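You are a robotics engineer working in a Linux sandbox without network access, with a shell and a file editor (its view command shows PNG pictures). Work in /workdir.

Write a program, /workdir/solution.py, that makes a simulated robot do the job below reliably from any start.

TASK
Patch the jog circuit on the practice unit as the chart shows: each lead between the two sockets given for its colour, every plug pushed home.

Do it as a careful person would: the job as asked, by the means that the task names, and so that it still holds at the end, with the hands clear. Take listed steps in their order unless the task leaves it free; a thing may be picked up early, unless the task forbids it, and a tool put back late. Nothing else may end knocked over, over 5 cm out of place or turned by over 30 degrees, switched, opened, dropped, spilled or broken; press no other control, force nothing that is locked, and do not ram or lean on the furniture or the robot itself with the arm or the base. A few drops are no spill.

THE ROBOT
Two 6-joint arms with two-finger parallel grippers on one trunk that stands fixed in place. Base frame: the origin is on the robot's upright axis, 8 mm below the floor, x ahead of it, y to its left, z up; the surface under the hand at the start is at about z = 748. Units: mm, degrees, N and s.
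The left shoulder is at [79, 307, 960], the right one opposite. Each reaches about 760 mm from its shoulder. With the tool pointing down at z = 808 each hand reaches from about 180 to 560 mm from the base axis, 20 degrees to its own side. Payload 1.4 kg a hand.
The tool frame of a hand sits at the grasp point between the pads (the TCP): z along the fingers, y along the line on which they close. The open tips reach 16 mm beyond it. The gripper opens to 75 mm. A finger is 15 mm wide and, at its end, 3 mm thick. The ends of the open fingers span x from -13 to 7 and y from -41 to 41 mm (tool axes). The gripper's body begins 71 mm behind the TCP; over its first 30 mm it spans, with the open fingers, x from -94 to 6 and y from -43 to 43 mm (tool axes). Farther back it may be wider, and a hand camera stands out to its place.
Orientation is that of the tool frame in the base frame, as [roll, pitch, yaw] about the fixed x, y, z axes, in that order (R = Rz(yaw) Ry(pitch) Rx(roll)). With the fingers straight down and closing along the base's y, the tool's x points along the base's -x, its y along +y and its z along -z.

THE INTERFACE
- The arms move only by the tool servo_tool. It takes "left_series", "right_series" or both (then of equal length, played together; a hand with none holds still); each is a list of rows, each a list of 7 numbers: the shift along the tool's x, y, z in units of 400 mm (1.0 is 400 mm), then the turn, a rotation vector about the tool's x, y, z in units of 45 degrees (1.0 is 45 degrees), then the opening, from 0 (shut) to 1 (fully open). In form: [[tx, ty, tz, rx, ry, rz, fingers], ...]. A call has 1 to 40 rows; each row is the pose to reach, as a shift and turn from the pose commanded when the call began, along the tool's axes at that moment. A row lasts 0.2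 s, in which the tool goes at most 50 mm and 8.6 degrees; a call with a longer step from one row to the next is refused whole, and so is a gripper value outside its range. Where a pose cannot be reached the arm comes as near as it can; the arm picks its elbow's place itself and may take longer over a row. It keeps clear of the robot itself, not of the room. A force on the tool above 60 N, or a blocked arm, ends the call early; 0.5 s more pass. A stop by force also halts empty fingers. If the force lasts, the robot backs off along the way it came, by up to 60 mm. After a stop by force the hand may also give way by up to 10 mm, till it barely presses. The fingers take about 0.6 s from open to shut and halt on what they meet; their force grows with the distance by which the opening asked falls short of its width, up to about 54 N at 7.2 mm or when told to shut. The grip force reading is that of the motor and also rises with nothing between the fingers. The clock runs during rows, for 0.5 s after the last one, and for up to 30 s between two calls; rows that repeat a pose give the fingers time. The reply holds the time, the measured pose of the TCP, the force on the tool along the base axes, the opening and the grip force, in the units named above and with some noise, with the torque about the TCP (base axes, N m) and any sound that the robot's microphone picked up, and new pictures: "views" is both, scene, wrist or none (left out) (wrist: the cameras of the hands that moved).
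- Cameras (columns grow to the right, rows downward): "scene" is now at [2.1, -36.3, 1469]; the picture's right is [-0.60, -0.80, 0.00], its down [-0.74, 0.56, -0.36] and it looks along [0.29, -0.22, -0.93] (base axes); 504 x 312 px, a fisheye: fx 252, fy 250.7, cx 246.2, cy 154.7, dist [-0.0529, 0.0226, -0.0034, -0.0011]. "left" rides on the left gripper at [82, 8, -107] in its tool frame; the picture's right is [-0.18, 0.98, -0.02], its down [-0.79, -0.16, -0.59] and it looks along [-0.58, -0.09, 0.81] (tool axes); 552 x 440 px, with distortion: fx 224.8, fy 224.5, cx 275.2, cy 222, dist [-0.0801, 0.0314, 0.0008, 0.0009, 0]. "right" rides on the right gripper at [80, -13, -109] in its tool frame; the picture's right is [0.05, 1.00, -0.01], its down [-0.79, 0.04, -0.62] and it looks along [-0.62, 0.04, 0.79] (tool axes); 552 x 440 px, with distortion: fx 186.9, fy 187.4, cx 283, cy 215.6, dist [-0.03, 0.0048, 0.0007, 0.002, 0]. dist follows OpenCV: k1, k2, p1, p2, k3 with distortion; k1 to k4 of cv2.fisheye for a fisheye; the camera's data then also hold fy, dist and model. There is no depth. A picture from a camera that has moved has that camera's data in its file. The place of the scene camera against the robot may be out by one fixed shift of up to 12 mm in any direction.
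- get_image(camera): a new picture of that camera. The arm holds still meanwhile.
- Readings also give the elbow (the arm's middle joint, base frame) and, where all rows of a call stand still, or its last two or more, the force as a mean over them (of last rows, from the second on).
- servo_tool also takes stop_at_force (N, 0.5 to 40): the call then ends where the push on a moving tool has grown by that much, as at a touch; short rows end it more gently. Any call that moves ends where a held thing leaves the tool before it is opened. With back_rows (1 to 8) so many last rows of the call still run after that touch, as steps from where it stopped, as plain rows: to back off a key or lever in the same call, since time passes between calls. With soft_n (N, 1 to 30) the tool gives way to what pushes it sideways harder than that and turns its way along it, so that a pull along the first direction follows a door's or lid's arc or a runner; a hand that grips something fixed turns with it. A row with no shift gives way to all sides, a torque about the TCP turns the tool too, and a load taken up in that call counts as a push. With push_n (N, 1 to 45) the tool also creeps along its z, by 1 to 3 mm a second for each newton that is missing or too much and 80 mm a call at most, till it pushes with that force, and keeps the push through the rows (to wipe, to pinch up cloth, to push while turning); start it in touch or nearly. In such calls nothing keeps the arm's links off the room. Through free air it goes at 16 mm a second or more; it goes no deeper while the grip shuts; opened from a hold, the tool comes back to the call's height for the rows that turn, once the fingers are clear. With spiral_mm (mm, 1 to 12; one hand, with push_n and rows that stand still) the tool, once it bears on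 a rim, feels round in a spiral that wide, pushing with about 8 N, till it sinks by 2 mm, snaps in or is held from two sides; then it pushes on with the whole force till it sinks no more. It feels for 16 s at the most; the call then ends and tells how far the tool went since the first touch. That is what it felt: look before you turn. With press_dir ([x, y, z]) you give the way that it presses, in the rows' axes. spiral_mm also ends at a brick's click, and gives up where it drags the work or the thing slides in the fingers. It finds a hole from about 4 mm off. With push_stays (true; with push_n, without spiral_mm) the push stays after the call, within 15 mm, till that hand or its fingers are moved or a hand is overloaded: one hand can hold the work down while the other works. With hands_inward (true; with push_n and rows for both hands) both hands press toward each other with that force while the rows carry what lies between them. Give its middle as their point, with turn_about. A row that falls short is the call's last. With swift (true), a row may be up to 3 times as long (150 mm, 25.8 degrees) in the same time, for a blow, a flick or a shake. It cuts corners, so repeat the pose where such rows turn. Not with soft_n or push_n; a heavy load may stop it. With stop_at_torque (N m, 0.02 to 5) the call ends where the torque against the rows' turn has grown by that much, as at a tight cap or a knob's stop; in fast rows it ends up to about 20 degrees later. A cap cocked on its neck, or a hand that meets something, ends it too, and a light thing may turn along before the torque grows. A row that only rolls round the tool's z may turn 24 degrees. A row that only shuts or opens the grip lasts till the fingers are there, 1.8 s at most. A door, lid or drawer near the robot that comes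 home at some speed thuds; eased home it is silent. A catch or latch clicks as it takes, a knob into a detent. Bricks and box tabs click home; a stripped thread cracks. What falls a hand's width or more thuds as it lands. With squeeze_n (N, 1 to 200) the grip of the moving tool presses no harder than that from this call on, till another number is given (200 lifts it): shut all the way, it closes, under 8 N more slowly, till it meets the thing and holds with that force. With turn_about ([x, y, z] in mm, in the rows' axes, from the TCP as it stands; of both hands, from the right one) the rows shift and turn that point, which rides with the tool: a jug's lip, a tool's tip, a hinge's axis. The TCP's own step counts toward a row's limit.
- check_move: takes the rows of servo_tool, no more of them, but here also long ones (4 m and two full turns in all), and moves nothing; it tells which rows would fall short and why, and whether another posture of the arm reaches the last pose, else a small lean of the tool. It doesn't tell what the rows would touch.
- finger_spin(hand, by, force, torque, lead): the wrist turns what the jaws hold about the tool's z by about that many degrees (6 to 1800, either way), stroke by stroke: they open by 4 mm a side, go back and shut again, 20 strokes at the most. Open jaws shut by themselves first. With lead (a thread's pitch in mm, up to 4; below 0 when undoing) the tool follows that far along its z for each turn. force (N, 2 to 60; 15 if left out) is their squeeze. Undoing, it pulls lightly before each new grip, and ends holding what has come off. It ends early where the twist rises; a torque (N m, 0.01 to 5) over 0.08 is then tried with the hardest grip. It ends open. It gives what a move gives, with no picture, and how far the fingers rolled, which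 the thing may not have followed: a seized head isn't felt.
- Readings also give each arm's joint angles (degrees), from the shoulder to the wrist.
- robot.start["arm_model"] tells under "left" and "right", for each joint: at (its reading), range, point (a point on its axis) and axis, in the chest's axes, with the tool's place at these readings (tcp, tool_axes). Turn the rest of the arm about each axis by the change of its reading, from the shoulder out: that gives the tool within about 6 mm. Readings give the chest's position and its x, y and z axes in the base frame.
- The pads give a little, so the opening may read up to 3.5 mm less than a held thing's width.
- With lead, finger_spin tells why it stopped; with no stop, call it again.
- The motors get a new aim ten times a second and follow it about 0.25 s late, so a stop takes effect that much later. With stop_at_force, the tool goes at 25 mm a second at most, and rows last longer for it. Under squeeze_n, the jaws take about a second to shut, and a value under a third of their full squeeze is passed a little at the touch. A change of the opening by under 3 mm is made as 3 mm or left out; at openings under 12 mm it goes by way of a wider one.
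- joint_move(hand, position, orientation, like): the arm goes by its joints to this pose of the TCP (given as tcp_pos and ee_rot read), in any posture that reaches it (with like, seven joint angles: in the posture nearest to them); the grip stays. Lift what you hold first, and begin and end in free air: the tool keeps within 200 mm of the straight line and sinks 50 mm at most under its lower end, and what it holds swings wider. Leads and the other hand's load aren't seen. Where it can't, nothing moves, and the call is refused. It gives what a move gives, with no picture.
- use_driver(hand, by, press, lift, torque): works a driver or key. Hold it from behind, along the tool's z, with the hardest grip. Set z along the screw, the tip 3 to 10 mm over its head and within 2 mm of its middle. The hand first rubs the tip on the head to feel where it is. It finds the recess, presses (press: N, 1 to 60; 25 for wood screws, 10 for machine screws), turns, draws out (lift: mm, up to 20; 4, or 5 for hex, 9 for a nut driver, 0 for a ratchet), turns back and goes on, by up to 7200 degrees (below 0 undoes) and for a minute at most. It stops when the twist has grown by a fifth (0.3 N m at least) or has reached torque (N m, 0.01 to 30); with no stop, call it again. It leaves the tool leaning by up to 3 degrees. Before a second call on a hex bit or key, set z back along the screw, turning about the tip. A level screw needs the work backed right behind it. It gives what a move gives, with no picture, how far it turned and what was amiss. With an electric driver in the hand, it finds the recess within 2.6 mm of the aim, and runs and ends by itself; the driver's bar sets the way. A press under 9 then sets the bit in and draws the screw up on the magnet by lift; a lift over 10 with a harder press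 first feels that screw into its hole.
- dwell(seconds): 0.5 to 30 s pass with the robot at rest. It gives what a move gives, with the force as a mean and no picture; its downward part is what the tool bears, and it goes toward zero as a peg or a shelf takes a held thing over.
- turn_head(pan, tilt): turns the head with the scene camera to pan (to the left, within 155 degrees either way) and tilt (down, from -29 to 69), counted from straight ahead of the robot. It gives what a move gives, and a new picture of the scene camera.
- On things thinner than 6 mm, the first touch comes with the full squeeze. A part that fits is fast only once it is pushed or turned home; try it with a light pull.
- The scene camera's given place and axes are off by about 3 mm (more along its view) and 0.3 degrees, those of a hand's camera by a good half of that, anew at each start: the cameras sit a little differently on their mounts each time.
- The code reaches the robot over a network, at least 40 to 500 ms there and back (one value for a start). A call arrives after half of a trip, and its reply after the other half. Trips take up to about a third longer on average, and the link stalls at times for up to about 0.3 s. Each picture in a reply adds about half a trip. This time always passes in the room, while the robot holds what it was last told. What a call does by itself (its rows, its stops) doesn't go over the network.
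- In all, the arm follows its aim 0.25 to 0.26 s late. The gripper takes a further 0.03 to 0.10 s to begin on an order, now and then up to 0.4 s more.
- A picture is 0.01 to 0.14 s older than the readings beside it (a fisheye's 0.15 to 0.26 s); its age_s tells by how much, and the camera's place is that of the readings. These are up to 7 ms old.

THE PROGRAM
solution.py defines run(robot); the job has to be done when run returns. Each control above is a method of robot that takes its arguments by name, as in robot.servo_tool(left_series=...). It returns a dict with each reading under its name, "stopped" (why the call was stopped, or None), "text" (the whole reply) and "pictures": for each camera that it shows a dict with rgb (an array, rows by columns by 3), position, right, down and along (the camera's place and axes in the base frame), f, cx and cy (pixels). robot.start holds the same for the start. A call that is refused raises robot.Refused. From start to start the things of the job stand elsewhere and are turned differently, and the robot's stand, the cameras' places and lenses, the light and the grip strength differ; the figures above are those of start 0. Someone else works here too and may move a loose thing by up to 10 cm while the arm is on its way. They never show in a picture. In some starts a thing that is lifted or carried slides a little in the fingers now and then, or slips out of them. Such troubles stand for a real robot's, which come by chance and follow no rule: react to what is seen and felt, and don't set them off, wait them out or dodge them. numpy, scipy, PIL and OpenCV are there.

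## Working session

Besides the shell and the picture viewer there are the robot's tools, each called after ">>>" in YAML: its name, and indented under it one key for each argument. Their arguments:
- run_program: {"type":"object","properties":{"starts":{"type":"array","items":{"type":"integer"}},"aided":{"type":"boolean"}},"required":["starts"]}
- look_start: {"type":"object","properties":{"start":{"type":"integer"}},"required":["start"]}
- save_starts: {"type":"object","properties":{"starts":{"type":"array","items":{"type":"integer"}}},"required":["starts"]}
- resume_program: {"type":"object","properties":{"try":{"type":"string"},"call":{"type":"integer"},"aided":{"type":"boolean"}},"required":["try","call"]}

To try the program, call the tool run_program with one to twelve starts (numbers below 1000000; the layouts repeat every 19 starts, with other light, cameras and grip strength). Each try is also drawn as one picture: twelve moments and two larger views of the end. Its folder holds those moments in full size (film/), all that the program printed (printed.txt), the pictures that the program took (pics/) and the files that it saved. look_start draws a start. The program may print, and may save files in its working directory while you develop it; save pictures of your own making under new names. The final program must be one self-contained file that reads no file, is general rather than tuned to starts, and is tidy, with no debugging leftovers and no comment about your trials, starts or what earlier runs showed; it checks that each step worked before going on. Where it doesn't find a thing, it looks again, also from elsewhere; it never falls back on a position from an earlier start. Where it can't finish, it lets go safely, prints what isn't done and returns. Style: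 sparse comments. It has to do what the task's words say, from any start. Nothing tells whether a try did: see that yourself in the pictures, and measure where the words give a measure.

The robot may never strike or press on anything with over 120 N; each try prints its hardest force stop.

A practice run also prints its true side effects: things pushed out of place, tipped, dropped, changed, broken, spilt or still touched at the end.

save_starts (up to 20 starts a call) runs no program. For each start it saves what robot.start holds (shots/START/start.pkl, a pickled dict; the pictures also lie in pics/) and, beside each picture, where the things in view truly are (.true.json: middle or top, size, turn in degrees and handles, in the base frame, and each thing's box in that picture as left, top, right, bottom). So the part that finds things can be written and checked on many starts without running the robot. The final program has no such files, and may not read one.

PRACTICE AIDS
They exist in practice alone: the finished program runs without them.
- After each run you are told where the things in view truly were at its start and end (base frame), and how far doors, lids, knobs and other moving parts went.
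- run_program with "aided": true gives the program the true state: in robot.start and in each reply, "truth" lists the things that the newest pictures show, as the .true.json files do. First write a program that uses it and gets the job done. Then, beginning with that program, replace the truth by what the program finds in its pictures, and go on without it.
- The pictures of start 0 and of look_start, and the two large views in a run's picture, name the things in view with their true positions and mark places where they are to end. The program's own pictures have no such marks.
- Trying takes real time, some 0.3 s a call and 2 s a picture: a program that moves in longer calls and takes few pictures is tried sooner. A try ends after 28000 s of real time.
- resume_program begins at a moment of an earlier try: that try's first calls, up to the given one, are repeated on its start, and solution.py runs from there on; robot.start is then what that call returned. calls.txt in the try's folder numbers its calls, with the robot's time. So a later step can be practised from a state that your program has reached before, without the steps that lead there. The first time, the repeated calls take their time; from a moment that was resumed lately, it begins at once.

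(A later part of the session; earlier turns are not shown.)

```bash
cd /workdir && cat src/10_base* src/15_dev* src/40_cell*
```

```text
"""Patch the jog circuit: read the chart, then plug each lead into its two sockets."""
import base64
import itertools
import zlib

import cv2
import numpy as np
from scipy import ndimage
from scipy.optimize import least_squares
from scipy.spatial.transform import Rotation

SIDES = ("left", "right")
HUES = {"red": 355, "yellow": 50, "green": 145, "blue": 222}
UP = np.array([0.0, 0.0, 1.0])

# The unit and the plugs, in lengths where the socket pitch is 40; their true scale is measured.
# Unit frame: origin under the middle of the socket face, x into the unit, y to the left, z up.
SOCKETS = np.array([[0.0, 180 - 40 * k, 54.5] for k in range(10)])
UNIT_HALF, UNIT_DEPTH, UNIT_HEIGHT, FOOT_SPREAD = 208.0, 126.0, 96.0, 190.0
CONTROLS = np.array([[38, -180, 96], [110, 135, 128]])
DOT_ROW = 345.0
STROKE = 13.3
BARREL_RADIUS, BARREL_HALF, RELIEF_END, PIN_END = 6.35, 18.0, -31.0, 32.0
# The words printed on the face: a 400 x 81 bitmap whose top row is 90.5 above the bench.
LETTERING = (
@LETTERING@
)

# The slab that bears the arms, and the shoulders on it, in the base frame.
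SLAB = np.array([[-100, -435, 778], [173, 435, 850]])
SHOULDERS = [np.array([[-15, y - 75, 850], [138, y + 75, 1015]]) for y in (-300, 300)]
# The hand in tool axes; a finger's y counts outward from its pad.
FINGERTIP = np.array([7.0, 0.0, 16.0])
FINGER_PARTS = [
    np.array([[x, y, z] for x, t, z in part for y in (0, t)], float) for part in (
        [(7, 3, 16), (-8, 3, 16), (7, 7, 2), (-21, 7, 2)],
        [(7, 7, 2), (-21, 7, 2), (4, 20, -25), (-45, 20, -25)],
        [(4, 20, -25), (-45, 20, -25), (0, 31, -52), (-94, 31, -52), (0, 31, -71), (-94, 31, -71)])]


class Trouble(Exception):
    """A step did not work out."""


def frame(position=(0, 0, 0), rotation=None):
    T = np.eye(4)
    T[:3, 3] = position
    if rotation is not None:
        T[:3, :3] = rotation
    return T


def turn(vector):
    return cv2.Rodrigues(np.radians(np.asarray(vector, float)))[0]


def turn_vector(rotation):
    return Rotation.from_matrix(rotation).as_rotvec(degrees=True)


def nudge(step):
    return frame(step[:3], turn(step[3:]))


def difference(A, B):
    """The step, in A's axes, that leads from frame A to frame B."""
    D = np.linalg.inv(A) @ B
    return np.r_[D[:3, 3], turn_vector(D[:3, :3])]


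def apply(T, points):
    return np.asarray(points, float) @ T[:3, :3].T + T[:3, 3]


def unapply(T, points):
    return (np.asarray(points, float) - T[:3, 3]) @ T[:3, :3]


def shifted(T, shift):
    return frame(T[:3, 3] + shift, T[:3, :3])


def apart(A, B):
    return float(np.linalg.norm((A - B)[:3, 3]))


def heading(yaw, pitch=0.0):
    """Axes whose x points along the given yaw, raised by pitch."""
    return turn([0, 0, yaw]) @ turn([0, -pitch, 0])


def hand_axes(yaw, tilt):
    """Fingers down, swung forward by tilt; the camera trails behind the yaw direction."""
    return heading(yaw, tilt) @ np.diag([-1.0, 1.0, -1.0])


def yaw_of(vector):
    return float(np.degrees(np.arctan2(vector[1], vector[0])))


def wrap(angle):
    return (angle + 180) % 360 - 180


def corners(low, high):
    return np.array(list(itertools.product(*zip(low, high))), float)


def disc(radius):
    return cv2.getStructuringElement(cv2.MORPH_ELLIPSE, (2 * int(radius) + 1,) * 2)


def skin(parts):
    """Points spread along the edges and diagonals of convex parts."""
    points = np.concatenate([np.linspace(a, b, 5) for part in parts for a, b in itertools.combinations(part, 2)])
    return np.unique(points.round(1), axis=0)


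FINGER_SKIN, HAND_SKIN = skin(FINGER_PARTS), skin([corners([-94, -45, -101], [6, 45, -71])])


def finger_parts(width):
    return [(part + [0, width / 2, 0]) * [1, side, 1] for part in FINGER_PARTS for side in (-1, 1)]


class View:
    """A picture with its lens and its pose."""

    def __init__(self, picture):
        self.rgb = np.asarray(picture["rgb"], np.float32)
        self.grey = self.rgb.mean(-1)
        u, _, v = np.linalg.svd(np.array([picture["right"], picture["down"], picture["along"]], float).T)
        self.pose = frame(picture["position"], u @ v)
        self.focal = np.array([picture["f"], picture.get("fy", picture["f"])], float)
        self.centre = np.array([picture["cx"], picture["cy"]], float)
        self.dist = np.r_[picture.get("dist", []), np.zeros(5)][:5]
        self.fisheye = picture.get("model") == "fisheye"
        self.clear = np.zeros(self.grey.shape, np.uint8)
        self.clear[2:-2, 2:-2] = 1
        self.open = self.clear

    def lens(self, points):
        x, y, z = np.moveaxis(points, -1, 0)
        d = self.dist
        if self.fisheye:
            r = np.hypot(x, y) + 1e-9
            t = np.arctan2(r, z)
            k = t * np.polyval([d[3], d[2], d[1], d[0], 1], t * t) / r
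            return np.stack([x * k, y * k], -1) * self.focal + self.centre
        z = np.maximum(z, 1e-3)
        x, y = x / z, y / z
        r = x * x + y * y
        k = 1 + d[0] * r + d[1] * r * r + d[4] * r ** 3
        bent = np.stack([x * k + 2 * d[2] * x * y + d[3] * (r + 2 * x * x),
                         y * k + 2 * d[3] * x * y + d[2] * (r + 2 * y * y)], -1)
        valid = (r < 4.5) & (1 + 3 * d[0] * r + 5 * d[1] * r * r > 0.2)
        return np.where(valid[..., None], bent * self.focal + self.centre, -999.0)

    def pixels(self, points):
        return self.lens(unapply(self.pose, points))

    def sample(self, points, *images):
        """The given images at the places where a grid of base points appears."""
        at = self.pixels(points).astype(np.float32)
        return [cv2.remap(image, at, None, cv2.INTER_LINEAR) for image in images]

    def cover(self, solids, margin=0):
        """The pixels on which the given convex solids appear."""
        mask = np.zeros(self.grey.shape, np.uint8)
        for solid in solids:
            at = self.pixels(solid)
            at = at[at[:, 0] > -900]
            if len(at) > 2:
                cv2.fillConvexPoly(mask, cv2.convexHull((at * 8).astype(np.int32)), 1, shift=3)
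        return cv2.dilate(mask, disc(margin)) > 0


NOW = [0, 0, None, None, None]  # DEV
np.set_printoptions(precision=1, suppress=True, linewidth=200)  # DEV
def dbg(*a):  # DEV
    print('[%d %.0fs]' % (NOW[0], NOW[1]), *[round(float(x), 2) if isinstance(x, (float, np.floating)) else x for x in a], file=NOW[3], flush=True)  # DEV
def pp(P):  # DEV
    return np.r_[P[:3, 3], yaw_of(P[:3, 0]), np.degrees(np.arcsin(P[2, 0]))]  # DEV
def err(colour, P):  # DEV
    for t in NOW[2] or []:  # DEV
        if t['name'] == 'practice unit': NOW[4] = frame([*t['centre'][:2], t['foot_top_z'][0]], heading(t['yaw'] + 90)) @ frame([-t['size'][1] / 2, 0, 0])  # DEV
    T = [t for t in NOW[2] or [] if t['name'] == colour + ' practice plug']  # DEV
    if not T or NOW[4] is None: return 'err -'  # DEV
    E = [np.r_[apply(P, [6.7, 0, 0]) - unapply(NOW[4], t['centre']), (yaw_of(P[:3, 0]) - t['yaw'] + yaw_of(NOW[4][:3, 0])) % 180 - 90, t['tilt'] - 90] for t in T]  # DEV
    return 'err %s' % min(E, key=lambda e: np.linalg.norm(e[:3])).round().astype(int)  # DEV
class Cell:
    """Keeps the unit's place and the arms' errors up to date; poses are in the unit's frame."""
    # The unit's x, y, z, yaw and scale, as far as the head's picture tells them.
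    UNIT_DOUBT = np.array([20, 20, 14, 2.5, 0.035])

    def __init__(self, robot):
        self.robot = robot
        self.face = Face()
        self.arms = {side: Arm(side, robot.start) for side in SIDES}
        self.slots = {side: 5 + k * len(Arm.DOUBT) + np.arange(len(Arm.DOUBT)) for k, side in enumerate(SIDES)}
        self.believe(np.r_[0, 0, 742, 0, 1, np.zeros(2 * len(Arm.DOUBT))])
        self.doubt = np.diag(np.r_[self.UNIT_DOUBT, Arm.DOUBT, Arm.DOUBT] ** 2)
        self.bench_colour = {}
        self.filled, self.presses, self.unseated, self.snapped = {}, {}, set(), set()

    def believe(self, state):
        self.state, self.scale, self.unit = state, state[4], frame(state[:3], heading(state[3]))
        for side, slots in self.slots.items():
            self.arms[side].errors, self.arms[side].site = state[slots], self.unit

    def unsettle(self, pushed=0):
        """Allows for the unit having been shifted, by about so much away from the robot."""
        self.believe(np.r_[apply(self.unit, [pushed, 0, 0]), self.state[3:]])
        self.doubt[[0, 1, 3], [0, 1, 3]] += [400, 400, 25]

    def seat(self, socket):
        """The pose of a plug that is home in this socket."""
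        return frame((SOCKETS[socket] - [BARREL_HALF, 0, 0]) * self.scale)

    def linearise(self, arm, misfit, state):
        base = misfit(state)
        slope = np.zeros((len(base), len(state)))
        for i in [*range(5), *self.slots[arm.side]]:
            slope[:, i] = (misfit(state + 1e-3 * (np.arange(len(state)) == i)) - base) / 1e-3
        return base, slope

    def learn(self, arm, misfit, noise, limit):
        """An iterated Kalman step toward misfit(state) = 0, unless that is more surprising than the limit."""
        state = self.state
        for _ in range(2):
            base, slope = self.linearise(arm, misfit, state)
            base = base + slope @ (self.state - state)
            weight = np.linalg.inv(slope @ self.doubt @ slope.T + noise)
            gain = self.doubt @ slope.T @ weight
            state = self.state - gain @ base
        self.last_surprise = (base, base @ weight @ base)  # DEV
        if base @ weight @ base > limit:
            return False
        keep = np.eye(len(state)) - gain @ slope
        self.doubt = keep @ self.doubt @ keep.T + gain @ noise @ gain.T
        self.believe(state)
        return True

    def sight_tips(self, arm, view, backdrop):
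        """Learns how the camera sits from the fingertips, against a picture in which they stood elsewhere."""
        offsets = [fingertip_offset(view, backdrop, arm.width, side) for side in (-1, 1)]
        if any(offset is None for offset in offsets):
            return False
        tips = np.array([[7, side * (arm.width / 2 + 1.5), 14] for side in (-1, 1)])
        seen = view.pixels(apply(view.tool, tips)) + offsets

        def misfit(state):
            return (view.lens(unapply(arm.mount(state[self.slots[arm.side]]), tips)) - seen).ravel()

        return self.learn(arm, misfit, np.eye(4) * 0.4 ** 2, 40)

    def sight_face(self, arm, view, strained):
        """The camera's pose as the face shows it, or None; a free arm's errors are learnt from it."""
        def camera(state):
            errors, unit = state[self.slots[arm.side]], frame(state[:3], heading(state[3]))
            T = np.linalg.inv(unit) @ arm.corrected(view.read, errors) @ arm.mount(errors)
            return frame(T[:3, 3] / state[4], T[:3, :3])

        expected = camera(self.state)
        shown, = view.sample(SOCKETS[None] * self.scale, view.clear)
        if expected[0, 3] > -50 or shown.sum() < 2:
            return None
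        _, slope = self.linearise(arm, lambda state: difference(expected, camera(state)), self.state)
        spread = slope @ self.doubt @ slope.T
        found = self.face.locate(view, expected, 6, 0.5) if np.trace(spread) < 25 else None
        found = found or self.face.hunt(view, expected, spread + np.diag([32, 32, 32, 2, 2, 2]))
        if found is None:
            dbg('face none', expected[:3, 3])  # DEV
            return None
        seen, noise = found
        play = np.diag([0.7, 0.7, 0.7, 0.25, 0.25, 0.25]) ** 2

        def misfit(state):
            return difference(seen, camera(state))

        if not strained and not self.learn(arm, misfit, noise + play, 45):
            dbg('SURPRISE', *self.last_surprise, self.face.last)  # DEV
            if np.trace(noise[:3, :3]) > 9:
                return None
            self.unsettle()
            self.learn(arm, misfit, noise + 4 * play, np.inf)
        if not strained: dbg('face', arm.side, self.face.last[:2], *self.last_surprise, self.state[:4], 1000 * self.scale)  # DEV
        seen = seen @ nudge(noise @ np.linalg.inv(noise + (25 if strained else 4) * play) @ misfit(self.state))
        return frame(seen[:3, 3] * self.scale, seen[:3, :3])

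    def look(self, arm, reply=None, strained=False):
        """A picture from a hand, placed as exactly as what it shows allows."""
        if reply is None or arm.side not in reply["pictures"]:
            reply = self.robot.get_image(camera=arm.side)
        view = View(reply["pictures"][arm.side])
        view.read = view.pose @ np.linalg.inv(arm.bracket)
        arm.place(view)
        hand = [apply(view.tool, part) for part in (*finger_parts(arm.width), corners([-98, -45, -95], [4, 45, -56]))]
        view.open = view.clear * ~view.cover(hand)
        view.clear = view.clear * ~view.cover(hand, 2)
        self.tint(view, arm.side)
        view.clear[cv2.dilate(view.vivid, disc(1)) > 0.3] = 0
        seen = self.sight_face(arm, view, strained)
        view.anchored = seen is not None
        arm.place(view, seen)
        return view

    def tint(self, view, camera):
        x, y = np.meshgrid(np.arange(-110.0, -15, 4), np.arange(-220.0, 220, 4))
        rgb, clear = view.sample(np.stack([x, y, 0 * x], -1), view.rgb, view.clear)
        if clear.mean() > 0.25:
            self.bench_colour[camera] = np.median(rgb[clear > 0], 0)
        view.colours = colour_maps(view, self.bench_colour.get(camera, np.percentile(view.rgb, 75, axis=(0, 1))))
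        view.vivid = np.max(list(view.colours.values()), 0)

    def loose_plugs(self, view, colour, **where):
        fixed = [apply(self.seat(socket), np.r_[BARREL, RELIEF] * self.scale)
                 for socket in self.filled if self.filled[socket] == colour]
        body = [corners([6, y, 6], [UNIT_DEPTH, y + 50, UNIT_HEIGHT - 4]) * self.scale for y in range(-200, 200, 50)]
        view.loose = view.open * ~view.cover([corners(*CONTROLS) * self.scale, *body, *fixed], 3)
        return find_plugs(view, colour, self.scale, **where)
```

```bash
cd /workdir && cat src/25_plug* src/30_arm* src/45_mover*
```

```text
def outline_distance(outline, pixels):
    """Signed distance of pixels from the convex hull of some picture points."""
    hull = outline[cv2.convexHull(outline.astype(np.float32), returnPoints=False).ravel()]
    edges = np.roll(hull, -1, 0) - hull
    normals = edges[:, ::-1] * [1, -1] / (np.linalg.norm(edges, axis=1, keepdims=True) + 1e-9)
    return (pixels @ normals.T - (hull * normals).sum(1)).max(1)


def soft_inside(distance, blur):
    return 1 / (1 + np.exp(np.clip(distance / blur, -30, 30)))


def fingertip_offset(view, backdrop, width, side):
    """How many pixels a fingertip lies from where it is expected, or None if it isn't seen cleanly."""
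    wedge = np.array([[7, .3, 16], [7, 2.9, 16], [-8, .3, 16], [7, 7, -6], [-29, 0, -6], [-29, 7, -6]])
    outline = view.pixels(apply(view.tool, (wedge + [0, width / 2, 0]) * [1, side, 1]))
    guess = np.array([0, 0, 1.5, 50])
    for reach in (12, 8):
        cols, rows = np.meshgrid(np.arange(-reach, reach + 1), np.arange(3 - reach, reach + 1))
        pixels = np.c_[cols.ravel(), rows.ravel()] + (outline[:2].mean(0) + guess[:2]).round().astype(int)
        grey, behind = (picture.grey[pixels[:, 1], pixels[:, 0]] for picture in (view, backdrop))

        def misfit(x):
            return behind + (x[3] - behind) * soft_inside(outline_distance(outline + x[:2], pixels), x[2]) - grey

        fit = least_squares(misfit, guess, bounds=([-12, -12, 0.3, 0], [12, 12, 2, 120]), x_scale=[1, 1, 1, 10])
        guess = fit.x
    dbg('tip', guess, 100 * fit.fun.std() / (behind.mean() - guess[3]))  # DEV
    return guess[:2] if fit.fun.std() < 0.12 * (behind.mean() - guess[3]) else None


def ring(x, radius):
    angles = np.linspace(0, 2 * np.pi, 16, endpoint=False)
    return np.c_[np.full(16, x), radius * np.cos(angles), radius * np.sin(angles)]


# Plug frame: origin in the middle of the barrel, x toward the pin.
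BARREL = np.r_[ring(BARREL_HALF, BARREL_RADIUS), ring(-11, BARREL_RADIUS + 0.2), ring(-BARREL_HALF, 5.6)]
RELIEF = np.r_[ring(0, 4.5), ring(-BARREL_HALF, 4.0), ring(RELIEF_END, 2.3)]
CORD = np.r_[ring(0, 1.8), ring(RELIEF_END - 22, 1.8)]


def colour_maps(view, bench_colour):
    """For each lead colour, how much of it each pixel has beyond the bench's own colour."""
    relative = (view.rgb + 6) / (bench_colour + 6).astype(np.float32)
    hue, saturation, _ = np.moveaxis(cv2.cvtColor(cv2.GaussianBlur(relative, (0, 0), 0.7), cv2.COLOR_RGB2HSV), -1, 0)
    strength = np.ptp(relative, axis=-1) / np.sqrt(relative.max(-1) + 0.1)
    maps = {}
    for colour, centre in HUES.items():
        gate = np.clip(((34 if colour in ("red", "yellow") else 44) - abs(wrap(hue - centre))) / 10, 0, 1)
        gain = {"green": 1.6, "blue": 1.1}.get(colour, 1.0)
        vivid = cv2.dilate(((gate > 0.5) & (saturation * gain ** 0.5 > 0.38)).astype(np.uint8), disc(2))
        maps[colour] = gain * strength * gate * np.maximum(vivid, np.clip((saturation - 0.15) / 0.25, 0, 1))
    return maps


class Outline:
    """Compares a plug pose with the coloured pixels around it in one picture."""

    def __init__(self, view, colour, plug, scale, margin=5.0):
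        self.view, self.scale = view, scale
        solids = [apply(plug, part * scale) for part in (BARREL, RELIEF)]
        self.zoom = view.focal[0] / max(unapply(view.pose, plug[:3, 3])[2], 40)
        near = view.cover(solids, max(3, margin * self.zoom))
        rows, cols = np.nonzero(near & (view.open > 0) & (view.vivid < view.colours[colour] + 0.25))
        self.pixels = np.c_[cols, rows].astype(float)
        inside, = view.sample(solids[0][None], np.ones_like(view.grey))
        self.visible = len(rows) / max(near.sum(), 1) * inside.min()
        amount = view.colours[colour][rows, cols]
        level = max(np.percentile(amount, 85), 0.25) if len(rows) else 1
        level = np.clip(cv2.dilate(view.colours[colour], disc(3))[rows, cols], 0.45 * level, level)
        self.seen = np.clip((amount / level - 0.15) / 0.7, 0, 1)

    def drawn(self, plug, blur=0.45):
        return soft_inside(np.min([outline_distance(self.view.pixels(apply(plug, part * self.scale)), self.pixels)
                                   for part in (BARREL, RELIEF, CORD)], 0), blur)

    def misfit(self, plug, blur=0.45):
        return self.drawn(plug, blur) - self.seen

    def overlap(self, plug):
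        drawn = self.drawn(plug)
        return np.minimum(drawn, self.seen).sum() / max(np.maximum(drawn, self.seen).sum(), 1)


def moved_plug(plug, step):
    """The plug shifted along its own axes, then turned by a yaw and a pitch."""
    return plug @ frame(step[:3], heading(step[3], step[4]))


def fit_plug(views, colour, plug, scale, doubt):
    """Fits a plug to the pictures, each of its five freedoms held by its doubt; gives pose and overlap."""
    step, doubt = np.zeros(5), np.array(doubt, float)
    for margin, blur in ((7, 1.2), (4, 0.45)):
        outlines = [Outline(view, colour, moved_plug(plug, step), scale, margin) for view in views]
        outlines = [outline for outline in outlines if len(outline.seen) > 40]
        if not outlines:
            return plug, 0.0

        def misfit(x):
            return np.concatenate([*(o.misfit(moved_plug(plug, x), blur) / 0.6 for o in outlines), x / doubt])

        step = least_squares(misfit, step, x_scale=[1, 1, 1, 3, 3], max_nfev=15, ftol=1e-4).x
    return moved_plug(plug, step), min(o.overlap(moved_plug(plug, step)) for o in outlines)


def plug_kernel(yaw, scale):
    x, y = np.meshgrid(np.arange(-48.0, 49, 2), np.arange(-48.0, 49, 2), indexing="ij")
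    along, across, _ = np.moveaxis(np.stack([x, y, 0 * x], -1) @ heading(yaw) / scale, -1, 0)
    zones = [(1.0, (abs(along) < 16) & (abs(across) < 5.5)),
             (-0.9, (abs(along) < 26) & (abs(abs(across) - 17) < 4)),
             (-0.4, (abs(along - 36) < 6) & (abs(across) < 7)),
             (-0.3, (abs(along + 38) < 8) & (abs(abs(across) - 9) < 3)),
             (0.3, (abs(along + 33) < 9) & (abs(across) < 2.5))]
    return sum(weight * zone / zone.sum() for weight, zone in zones).astype(np.float32)


def find_plugs(view, colour, scale, low=(-260, -440), high=(210, 440), height=0):
    """The plugs of one colour that lie loose in an area, with how well each fits; the best first."""
    x, y = np.meshgrid(np.arange(low[0], high[0], 2.0), np.arange(low[1], high[1], 2.0), indexing="ij")
    grid = np.stack([x, y, 0 * x + height + BARREL_RADIUS * scale], -1)
    amount, = view.sample(grid, np.clip(view.colours[colour] * view.loose / 0.25 - 0.4, 0, 1).astype(np.float32))
    blobs, _ = ndimage.label(cv2.morphologyEx((amount > 0.3).astype(np.uint8), cv2.MORPH_OPEN, disc(3)))
    cloth = cv2.dilate(((np.bincount(blobs.ravel())[blobs] > 650) & (blobs > 0)).astype(np.uint8), disc(5)) > 0
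    yaws = np.arange(0, 360, 15)
    scores = np.array([cv2.filter2D(amount, -1, plug_kernel(yaw, scale)) for yaw in yaws])
    rays = view.pose[:3, 3] - grid
    steep = rays[..., 2] > 0.4 * np.linalg.norm(rays, axis=-1)
    best = scores.max(0) * (steep & ~cloth & ((x < 5) | (abs(y) > UNIT_HALF * scale - 10)))
    peaks = np.argwhere((best == ndimage.maximum_filter(best, 13)) & (best > 0.5))
    found = []
    for i, j in sorted(peaks, key=lambda peak: -best[tuple(peak)])[:5]:
        fits = [fit_plug([view], colour, frame(grid[i, j], heading(yaws[scores[:, i, j].argmax()] + flip)), scale,
                         [10, 10, 0.1, 20, 0.3]) for flip in (0, 180)]
        plug, overlap = max(fits, key=lambda fit: fit[1])
        overlap -= max(0, 0.85 - Outline(view, colour, plug, scale).visible) / 2
        view.note = getattr(view, 'note', []) + [(plug, best[i, j], fits[0][1], fits[1][1], overlap)]  # DEV
        if overlap > 0.6 and all(apart(plug, other) > 11 for other, _ in found):
            found.append((plug, overlap))
    return sorted(found, key=lambda fit: -fit[1])


class Arm:
    """One arm's kinematics, and how its true pose differs from its readings."""
    JOINTS = [0, 1, 3, 4, 5, 6]
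    # Joint offsets, sag per N m, shift and turn of the camera on its bracket, and a shift of the whole arm.
    DOUBT = np.array([.7, .9, .9, 3.5, 2.5, 3.5, .001, .12, .12, .8, .9, .001, 2, 2, 2.5, .2, .2, .2, 12, 8, 6])
    STIFFNESS = np.array([200, 200, 200, 15, 15, 10])

    def __init__(self, side, start):
        self.side = side
        model = start["arm_model"][side]
        chest = frame(start["chest position"], np.array(start["chest axes"], float).T)
        self.rest = np.array(model["at"])[self.JOINTS]
        self.range = np.array(model["range"])[self.JOINTS]
        self.points = apply(chest, np.array(model["point"])[self.JOINTS])
        axes = np.array(model["axis"])[self.JOINTS] @ chest[:3, :3].T
        self.axes = axes / np.linalg.norm(axes, axis=1, keepdims=True)
        self.tool = chest @ frame(model["tcp"], Rotation.from_matrix(np.array(model["tool_axes"]).T).as_matrix())
        tool, p, axes = self.chain([0, 0, 90, 0, 90, 0])
        wrist = np.r_[p[4, :2], p[5, 2]]
        self.base = np.r_[p[0, :2], p[1, 2]]
        self.wrist = unapply(tool, wrist)
        self.links = [np.linalg.norm(b - a) for a, b in zip([self.base, *p[1:4]], [*p[1:4], wrist])]
        self.crank = np.arctan2(p[3, 2] - p[2, 2], p[3, 0] - p[2, 0])
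        self.signs = np.sign([axes[0, 2], axes[4, 2], axes[5, 0]])
        self.errors, self.site = np.zeros(len(self.DOUBT)), np.eye(4)
        self.take_readings(start)
        self.command, self.adrift = self.read, False
        self.opening, self.origin, self.mishaps = 30, None, []
        self.bracket = np.linalg.inv(self.read) @ View(start["pictures"][side]).pose

    def take_readings(self, reply):
        rotation = Rotation.from_euler("xyz", reply[self.side + "_ee_rot"], degrees=True).as_matrix()
        self.read = frame(reply[self.side + "_tcp_pos"], rotation)
        self.width, self.angles = reply[self.side + "_grip_width"], reply[self.side + "_joint angles"]
        self.force = np.array(reply.get(self.side + "_mean force", reply[self.side + "_contact_force"]), float)

    def chain(self, angles):
        """The tool frame, and a point on and the direction of each joint's axis."""
        T, points, axes = np.eye(4), [], []
        for point, axis, angle in zip(self.points, self.axes, np.asarray(angles) - self.rest):
            points.append(apply(T, point))
            axes.append(T[:3, :3] @ axis)
            R = turn(axis * angle)
            T = T @ frame(point - R @ point, R)
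        return T @ self.tool, np.array(points), np.array(axes)

    def solve(self, T):
        offset, upper, fore, hand = self.links
        wrist = apply(T, self.wrist) - self.base
        swing = np.arctan2(wrist[1], wrist[0])
        x, _, z = (turn([0, 0, -np.degrees(swing)]) @ T[:3, :3]).T
        dip = np.arctan2(-z[2], z[0])
        out = np.hypot(wrist[0], wrist[1]) - offset - hand * np.cos(dip)
        high = wrist[2] + hand * np.sin(dip)
        bend = np.arccos(np.clip((out ** 2 + high ** 2 - upper ** 2 - fore ** 2) / (2 * upper * fore), -1, 1))
        lean = np.arctan2(out, high) - np.arctan2(fore * np.sin(bend), upper + fore * np.cos(bend))
        elbow = bend + self.crank
        unrolled = -np.array([np.sin(dip), 0, np.cos(dip)])
        roll = np.arctan2(np.linalg.det([unrolled, x, z]), unrolled @ x)
        return np.degrees([self.signs[0] * swing, lean, elbow, dip - lean - elbow + np.pi / 2,
                           np.pi / 2 + self.signs[1] * np.arcsin(np.clip(z[1], -1, 1)), self.signs[2] * roll])

    def joints(self, T):
        angles = self.solve(shifted(self.site @ T, -self.errors[18:]))
        return angles - self.slack(angles, self.errors)

    def leeway(self, T):
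        """How many degrees the tightest joint has left at this pose."""
        angles = self.joints(T)
        return min((angles - self.range[:, 0]).min(), (self.range[:, 1] - angles).min(), (angles[2] - 30) / 1.5)

    def misgivings(self, T):
        """How often something has gone wrong at about this pose."""
        return sum(apart(T, bad) < 25 and np.trace(T[:3, :3].T @ bad[:3, :3]) > 2.9 for bad in self.mishaps)

    def slack(self, angles, errors):
        tool, p, axes = self.chain(angles)
        centres = np.array([p[1], (p[1] + p[2]) / 2, (p[2] + p[3]) / 2, (p[3] + p[4]) / 2, p[5],
                            apply(tool, [-40, 0, -70])])
        weights = np.array([0, 14, 10, 4.5, 4, 7]) / 1000
        levers = np.array([weights[i:] @ (centres[i:] - p[i]) for i in range(6)])
        return errors[:6] + errors[6:12] * (levers[:, 0] * axes[:, 1] - levers[:, 1] * axes[:, 0])

    def corrected(self, read, errors):
        angles = self.solve(read)
        bent = self.chain(angles + self.slack(angles, errors))[0]
        return shifted(read @ np.linalg.inv(self.chain(angles)[0]) @ bent, errors[18:])

    def true(self, read):
        """Where the hand is, in the unit's frame, at a given reading."""
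        return np.linalg.inv(self.site) @ self.corrected(read, self.errors)

    def reading_for(self, T):
        read = self.site @ T
        for _ in range(3):
            read = read @ np.linalg.inv(self.true(read)) @ T
        return read

    def loaded(self, read, point, force):
        """The command under which the soft joints stay at a pose while a point of the tool exerts a force."""
        angles = self.solve(read)
        tool, p, axes = self.chain(angles)
        torques = (axes * np.cross(apply(tool, point) - p, force)).sum(1) / 1000
        return read @ np.linalg.inv(tool) @ self.chain(angles + np.degrees(torques / self.STIFFNESS))[0]

    def between(self, A, B):
        """Poses from A to B: the hand goes straight and turns the way its joints can."""
        a, b = self.solve(self.site @ A), self.solve(self.site @ B)
        count = int(max(np.linalg.norm((B - A)[:3, 3]) / 25, abs(b - a).max() / 7)) + 1
        poses = [frame((A + (B - A) * part)[:3, 3], self.site[:3, :3].T @ self.chain(a + (b - a) * part)[0][:3, :3])
                 for part in np.arange(1, count) / count]
        return [*poses, B]

    def balls(self, T, opening):
        """Balls that stand for forearm, wrist, camera and hand, and where the readings then put the base."""
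        tool, p, _ = self.chain(self.joints(T))
        base = T @ np.linalg.inv(tool)
        p, camera = apply(base, p), apply(self.bracket, [0, 0, -3])
        hand = np.r_[np.linspace([-44, 0, -105], self.wrist, 3), np.linspace(camera, [10, 0, -105], 4), HAND_SKIN,
                     FINGER_SKIN + [0, opening / 2, 0], (FINGER_SKIN + [0, opening / 2, 0]) * [1, -1, 1]]
        motor = p[4] + 0.8 * (p[4] - apply(T, self.wrist))
        centres = np.r_[np.linspace(p[2], p[3], 5), [motor], apply(T, hand)]
        return centres, np.pad([45, 38, 38, 38, 45, 40, 36, 36, 42, 14, 6, 6, 6], (0, len(centres) - 13)), base

    def mount(self, errors):
        return frame(self.bracket[:3, 3] + errors[12:15], turn(errors[15:18]) @ self.bracket[:3, :3])

    def place(self, view, camera=None):
        """Sets where a view and its hand were: as given, or else by the readings."""
        view.pose = self.true(view.read) @ self.mount(self.errors) if camera is None else camera
        view.tool = view.pose @ np.linalg.inv(self.mount(self.errors))


class Mover(Cell):
    """Moves the hands about the bench without touching what stands there."""

    def __init__(self, robot):
        super().__init__(robot)
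        self.chart = None
        self.parked = set()
        self.snap_heard = False

    def call(self, name, **arguments):
        try:
            reply = getattr(self.robot, name)(**arguments)
        except self.robot.Refused as refusal:
            raise Trouble("%s was refused: %s" % (name, refusal)) from refusal
        for arm in self.arms.values():
            arm.take_readings(reply)
        self.snap_heard |= "snap" in reply["text"]
        return reply

    def play(self, arm, poses, views):
        rows = [[*(difference(arm.command, pose) / [400, 400, 400, 45, 45, 45]).tolist(), arm.opening / 75]
                for pose in poses]
        reply = self.call("servo_tool", **{arm.side + "_series": rows}, views=views)
        reply["short"] = bool(reply["stopped"]) or "out of reach" in reply["text"]
        arm.command = poses[-1]
        for halted in self.arms.values() if reply["stopped"] else [arm] * reply["short"]:
            halted.command, halted.adrift = halted.read, True
        extra = [l for l in reply['text'].split('\n') if not l.startswith(('left_', 'right_', 'chest', 'head', 'time', 'stops so')) and 'joints allow' not in l]  # DEV
        if extra: dbg('REPLY', extra)  # DEV
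        return reply

    def command(self, arm, targets, speed, rest=0, views="none"):
        """Sends the hand through poses given as its readings would show them."""
        poses = [arm.command]
        for target in targets:
            start = poses[-1]
            step = difference(start, target)
            count = int(max(np.linalg.norm(step[:3]) / (speed / 5), np.linalg.norm(step[3:]) / 7.4)) + 1
            poses += [start @ nudge(step * k / count) for k in range(1, count + 1)]
        poses = poses[1:] + poses[-1:] * rest
        while True:
            count = next((k for k, pose in enumerate(poses)
                          if k == 40 or np.linalg.norm(difference(arm.command, pose)[3:]) > 100), len(poses))
            reply = self.play(arm, poses[:count], views if count == len(poses) else "none")
            poses = poses[count:]
            if not poses or reply["short"]:
                return reply

    def move(self, arm, *targets, speed=200, rest=0, views="none"):
        """Takes the hand through the given true poses."""
        reply = self.command(arm, [arm.reading_for(target) for target in targets], speed, rest, views)
        held_back = rest and apart(arm.read, arm.command) > 45
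        if held_back:
            self.command(arm, [arm.read], 120)
        if reply["short"] or held_back:
            arm.adrift = True
            arm.mishaps.append(targets[-1])
            raise Trouble("the %s hand did not get where it should" % arm.side)
        return reply

    def settle(self, arm):
        """Makes the commanded pose known again after a move that ended early."""
        if arm.adrift:
            pose, arm.adrift = arm.read, False
            angles = Rotation.from_matrix(pose[:3, :3]).as_euler("xyz", degrees=True)
            reply = self.call("joint_move", hand=arm.side, position=pose[:3, 3].tolist(), orientation=angles.tolist(),
                              like=list(arm.angles))
            arm.command = arm.read if reply["stopped"] else pose
            dbg('NOTE settle', difference(pose, arm.read))  # DEV

    def grip(self, arm, opening, views="none"):
        arm.opening = opening
        return self.play(arm, [arm.command] * 2, views)

    def obstacles(self, exempt=None):
        """Boxes to keep clear of, each as a frame with its low and high corner."""
        s, chart = self.scale, (np.eye(4), [150, -320, -50], [450, 320, 290])
        if self.chart is not None:
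            chart = (np.linalg.inv(self.unit) @ self.chart, [-95, -230, -150], [150, 230, 200])
        return [(np.eye(4), [0, -UNIT_HALF * s, -50], np.array([UNIT_DEPTH, UNIT_HALF, UNIT_HEIGHT]) * s),
                (np.eye(4), *CONTROLS * s), chart,
                *((self.seat(socket), [RELIEF_END * s - 7, -6, -6], [20, 6, 6]) for socket in set(self.filled) - {exempt})]

    def nuisances(self):
        """Boxes whose places are less sure: the slab, and the cords that stick out from the sockets."""
        droop = frame([RELIEF_END * self.scale, 0, 0], heading(0, 14))
        return [(np.linalg.inv(self.unit), *SLAB),
                *((self.seat(socket) @ droop, [-90, -2, -2], [0, 2, 2]) for socket in self.filled)]

    def clearance(self, arm, T, opening, boxes, load=None):
        centres, radii, base = arm.balls(T, opening)
        gaps = [(centres[:, 2] - radii)[radii > 0].min() - 24]
        if load is not None:
            centres, radii = np.r_[centres, apply(T, load)], np.r_[radii, np.full(len(load), 3)]
        for box, low, high in [*((base, *part) for part in (SLAB, *SHOULDERS)), *boxes]:
            beyond = np.maximum(low - unapply(box, centres), unapply(box, centres) - high)
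            gaps.append((np.linalg.norm(beyond.clip(0), axis=1) + beyond.max(1).clip(None, 0) - radii).min())
        return min(gaps)

    def route(self, arm, goal, load=None):
        """The lowest way to the goal that keeps clear of things."""
        start, boxes, opening = arm.true(arm.command), self.obstacles() + self.nuisances(), max(arm.opening, arm.width)
        ends = [(T[:3, 3], self.clearance(arm, T, opening, boxes, load) - 1) for T in (start, goal)]

        def room(T):
            wanted = min(22, *(gap + 0.15 * max(np.linalg.norm(T[:3, 3] - end) - 60, 0) for end, gap in ends))
            return min(self.clearance(arm, T, opening, boxes, load) - wanted, 5 * (arm.leeway(T) - 1))

        def over(T, height, back, tilt):
            outward = (T[:3, 3] - unapply(self.unit, arm.base)) * [1, 1, 0]
            easy = hand_axes(yaw_of(T[:3, 1]) - 90, 10) if tilt else T[:3, :3]
            high = T[:3, 3] + UP * max(0, height - T[2, 3])
            return frame(high - back * outward / np.linalg.norm(outward), easy)

        best = (-12, None)
        for tilt, back, height in itertools.product((False, True), (0, 40, -40), (0, 75, 100, 130, 175, 230, 300)):
            stops = [start, over(start, height, 0, False), over(start, height, back, tilt),
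                     over(goal, height, back, tilt), over(goal, height, 0, False), goal]
            if tilt:
                stops[1], stops[4] = over(start, min(height, 70), 0, False), over(goal, min(height, 70), 0, False)
            poses = [T for a, b in zip(stops, stops[1:]) if not np.allclose(a, b) for T in arm.between(a, b)]
            worst = 0
            for T in poses[:-1]:
                worst = min(worst, room(T))
                if worst < best[0]:
                    break
            if worst == 0:
                return poses or [goal]
            if worst > best[0]:
                best = (worst, poses)
        dbg('ROUTE tight', best[0])  # DEV
        if best[1] is None:
            raise Trouble("the %s hand has no clear way" % arm.side)
        return best[1]

    def home(self, arm):
        sign = np.sign(arm.base[1])
        place = [*(arm.base[:2] + [170, 170 * sign]), self.unit[2, 3] + 260]
        return np.linalg.inv(self.unit) @ frame(place, hand_axes(45 * sign, 10))

    def park(self, arm):
        if arm.side not in self.parked:
            self.move(arm, *self.route(arm, self.home(arm)), speed=240)
            self.parked.add(arm.side)
        self.settle(arm)

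    def travel(self, arm, goal, load=None):
        """Takes one hand to the goal with the other out of its way, and looks from there."""
        for other in self.arms.values():
            if other is not arm or arm.adrift and load is None:
                self.park(other)
        self.parked.discard(arm.side)
        return self.look(arm, self.move(arm, *self.route(arm, goal, load), rest=1, views="wrist"))

    def vantage(self, point, distance, tilts, arms, yaw=0):
        """The handiest arm and pose whose camera shows a point beside the fingers, or None."""
        boxes, best = self.obstacles(), (np.inf, None)
        for arm, tilt, swing, far in itertools.product(arms, tilts, (0, -20, 20, -45, 45, -75, 75), (1, 1.25)):
            cost = abs(swing) + abs(tilt - tilts[0]) + 100 * far + 35 * (arm.side in self.parked)
            T = frame(point, hand_axes(yaw + swing, tilt)) @ frame(
                -apply(arm.bracket, np.array([0, -0.35, 0.94]) * distance * far))
            if cost < best[0] and arm.leeway(T) > 8 and self.clearance(arm, T, 40, boxes) > 30 + 99 * arm.misgivings(T):
                best = (cost, (arm, T))
        return best[1]

    def peek(self, point, distance, tilts, arms, yaw=0, opening=30):
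        """A hand's view of a point, or None if no hand gets to a place for it."""
        for _ in range(2):
            place = self.vantage(point, distance, tilts, arms, yaw)
            if place is None:
                break
            place[0].opening = opening
            try:
                return self.travel(*place)
            except Trouble:
                place[0].mishaps.append(place[1])
        return None

    def head_view(self, pan, tilt):
        self.call("turn_head", pan=pan, tilt=tilt)
        return View(self.robot.get_image(camera="scene")["pictures"]["scene"])

    def find_unit(self, measured=False):
        """Takes the unit's place from the head's pictures, and its scale too unless that is measured."""
        best = (0.6, None)
        ahead = yaw_of(self.state[:2])
        for pan, tilt in ((0, 52), (35, 52), (-35, 52), (15, 62), (-15, 42), (65, 55), (-65, 55)):
            view = self.head_view(ahead + pan, tilt)
            best = max(best, self.face.search(view, self.state[2]), key=lambda found: found[0])
            if best[0] > 0.8:
                break
        if best[1] is None:
            raise Trouble("the practice unit was not found")
        unit, scale = best[1]
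        self.believe(np.r_[unit[:3, 3], yaw_of(unit[:3, 0]), self.scale if measured else scale, self.state[5:]])
        dbg('unit', self.state[:4], self.scale)  # DEV
```

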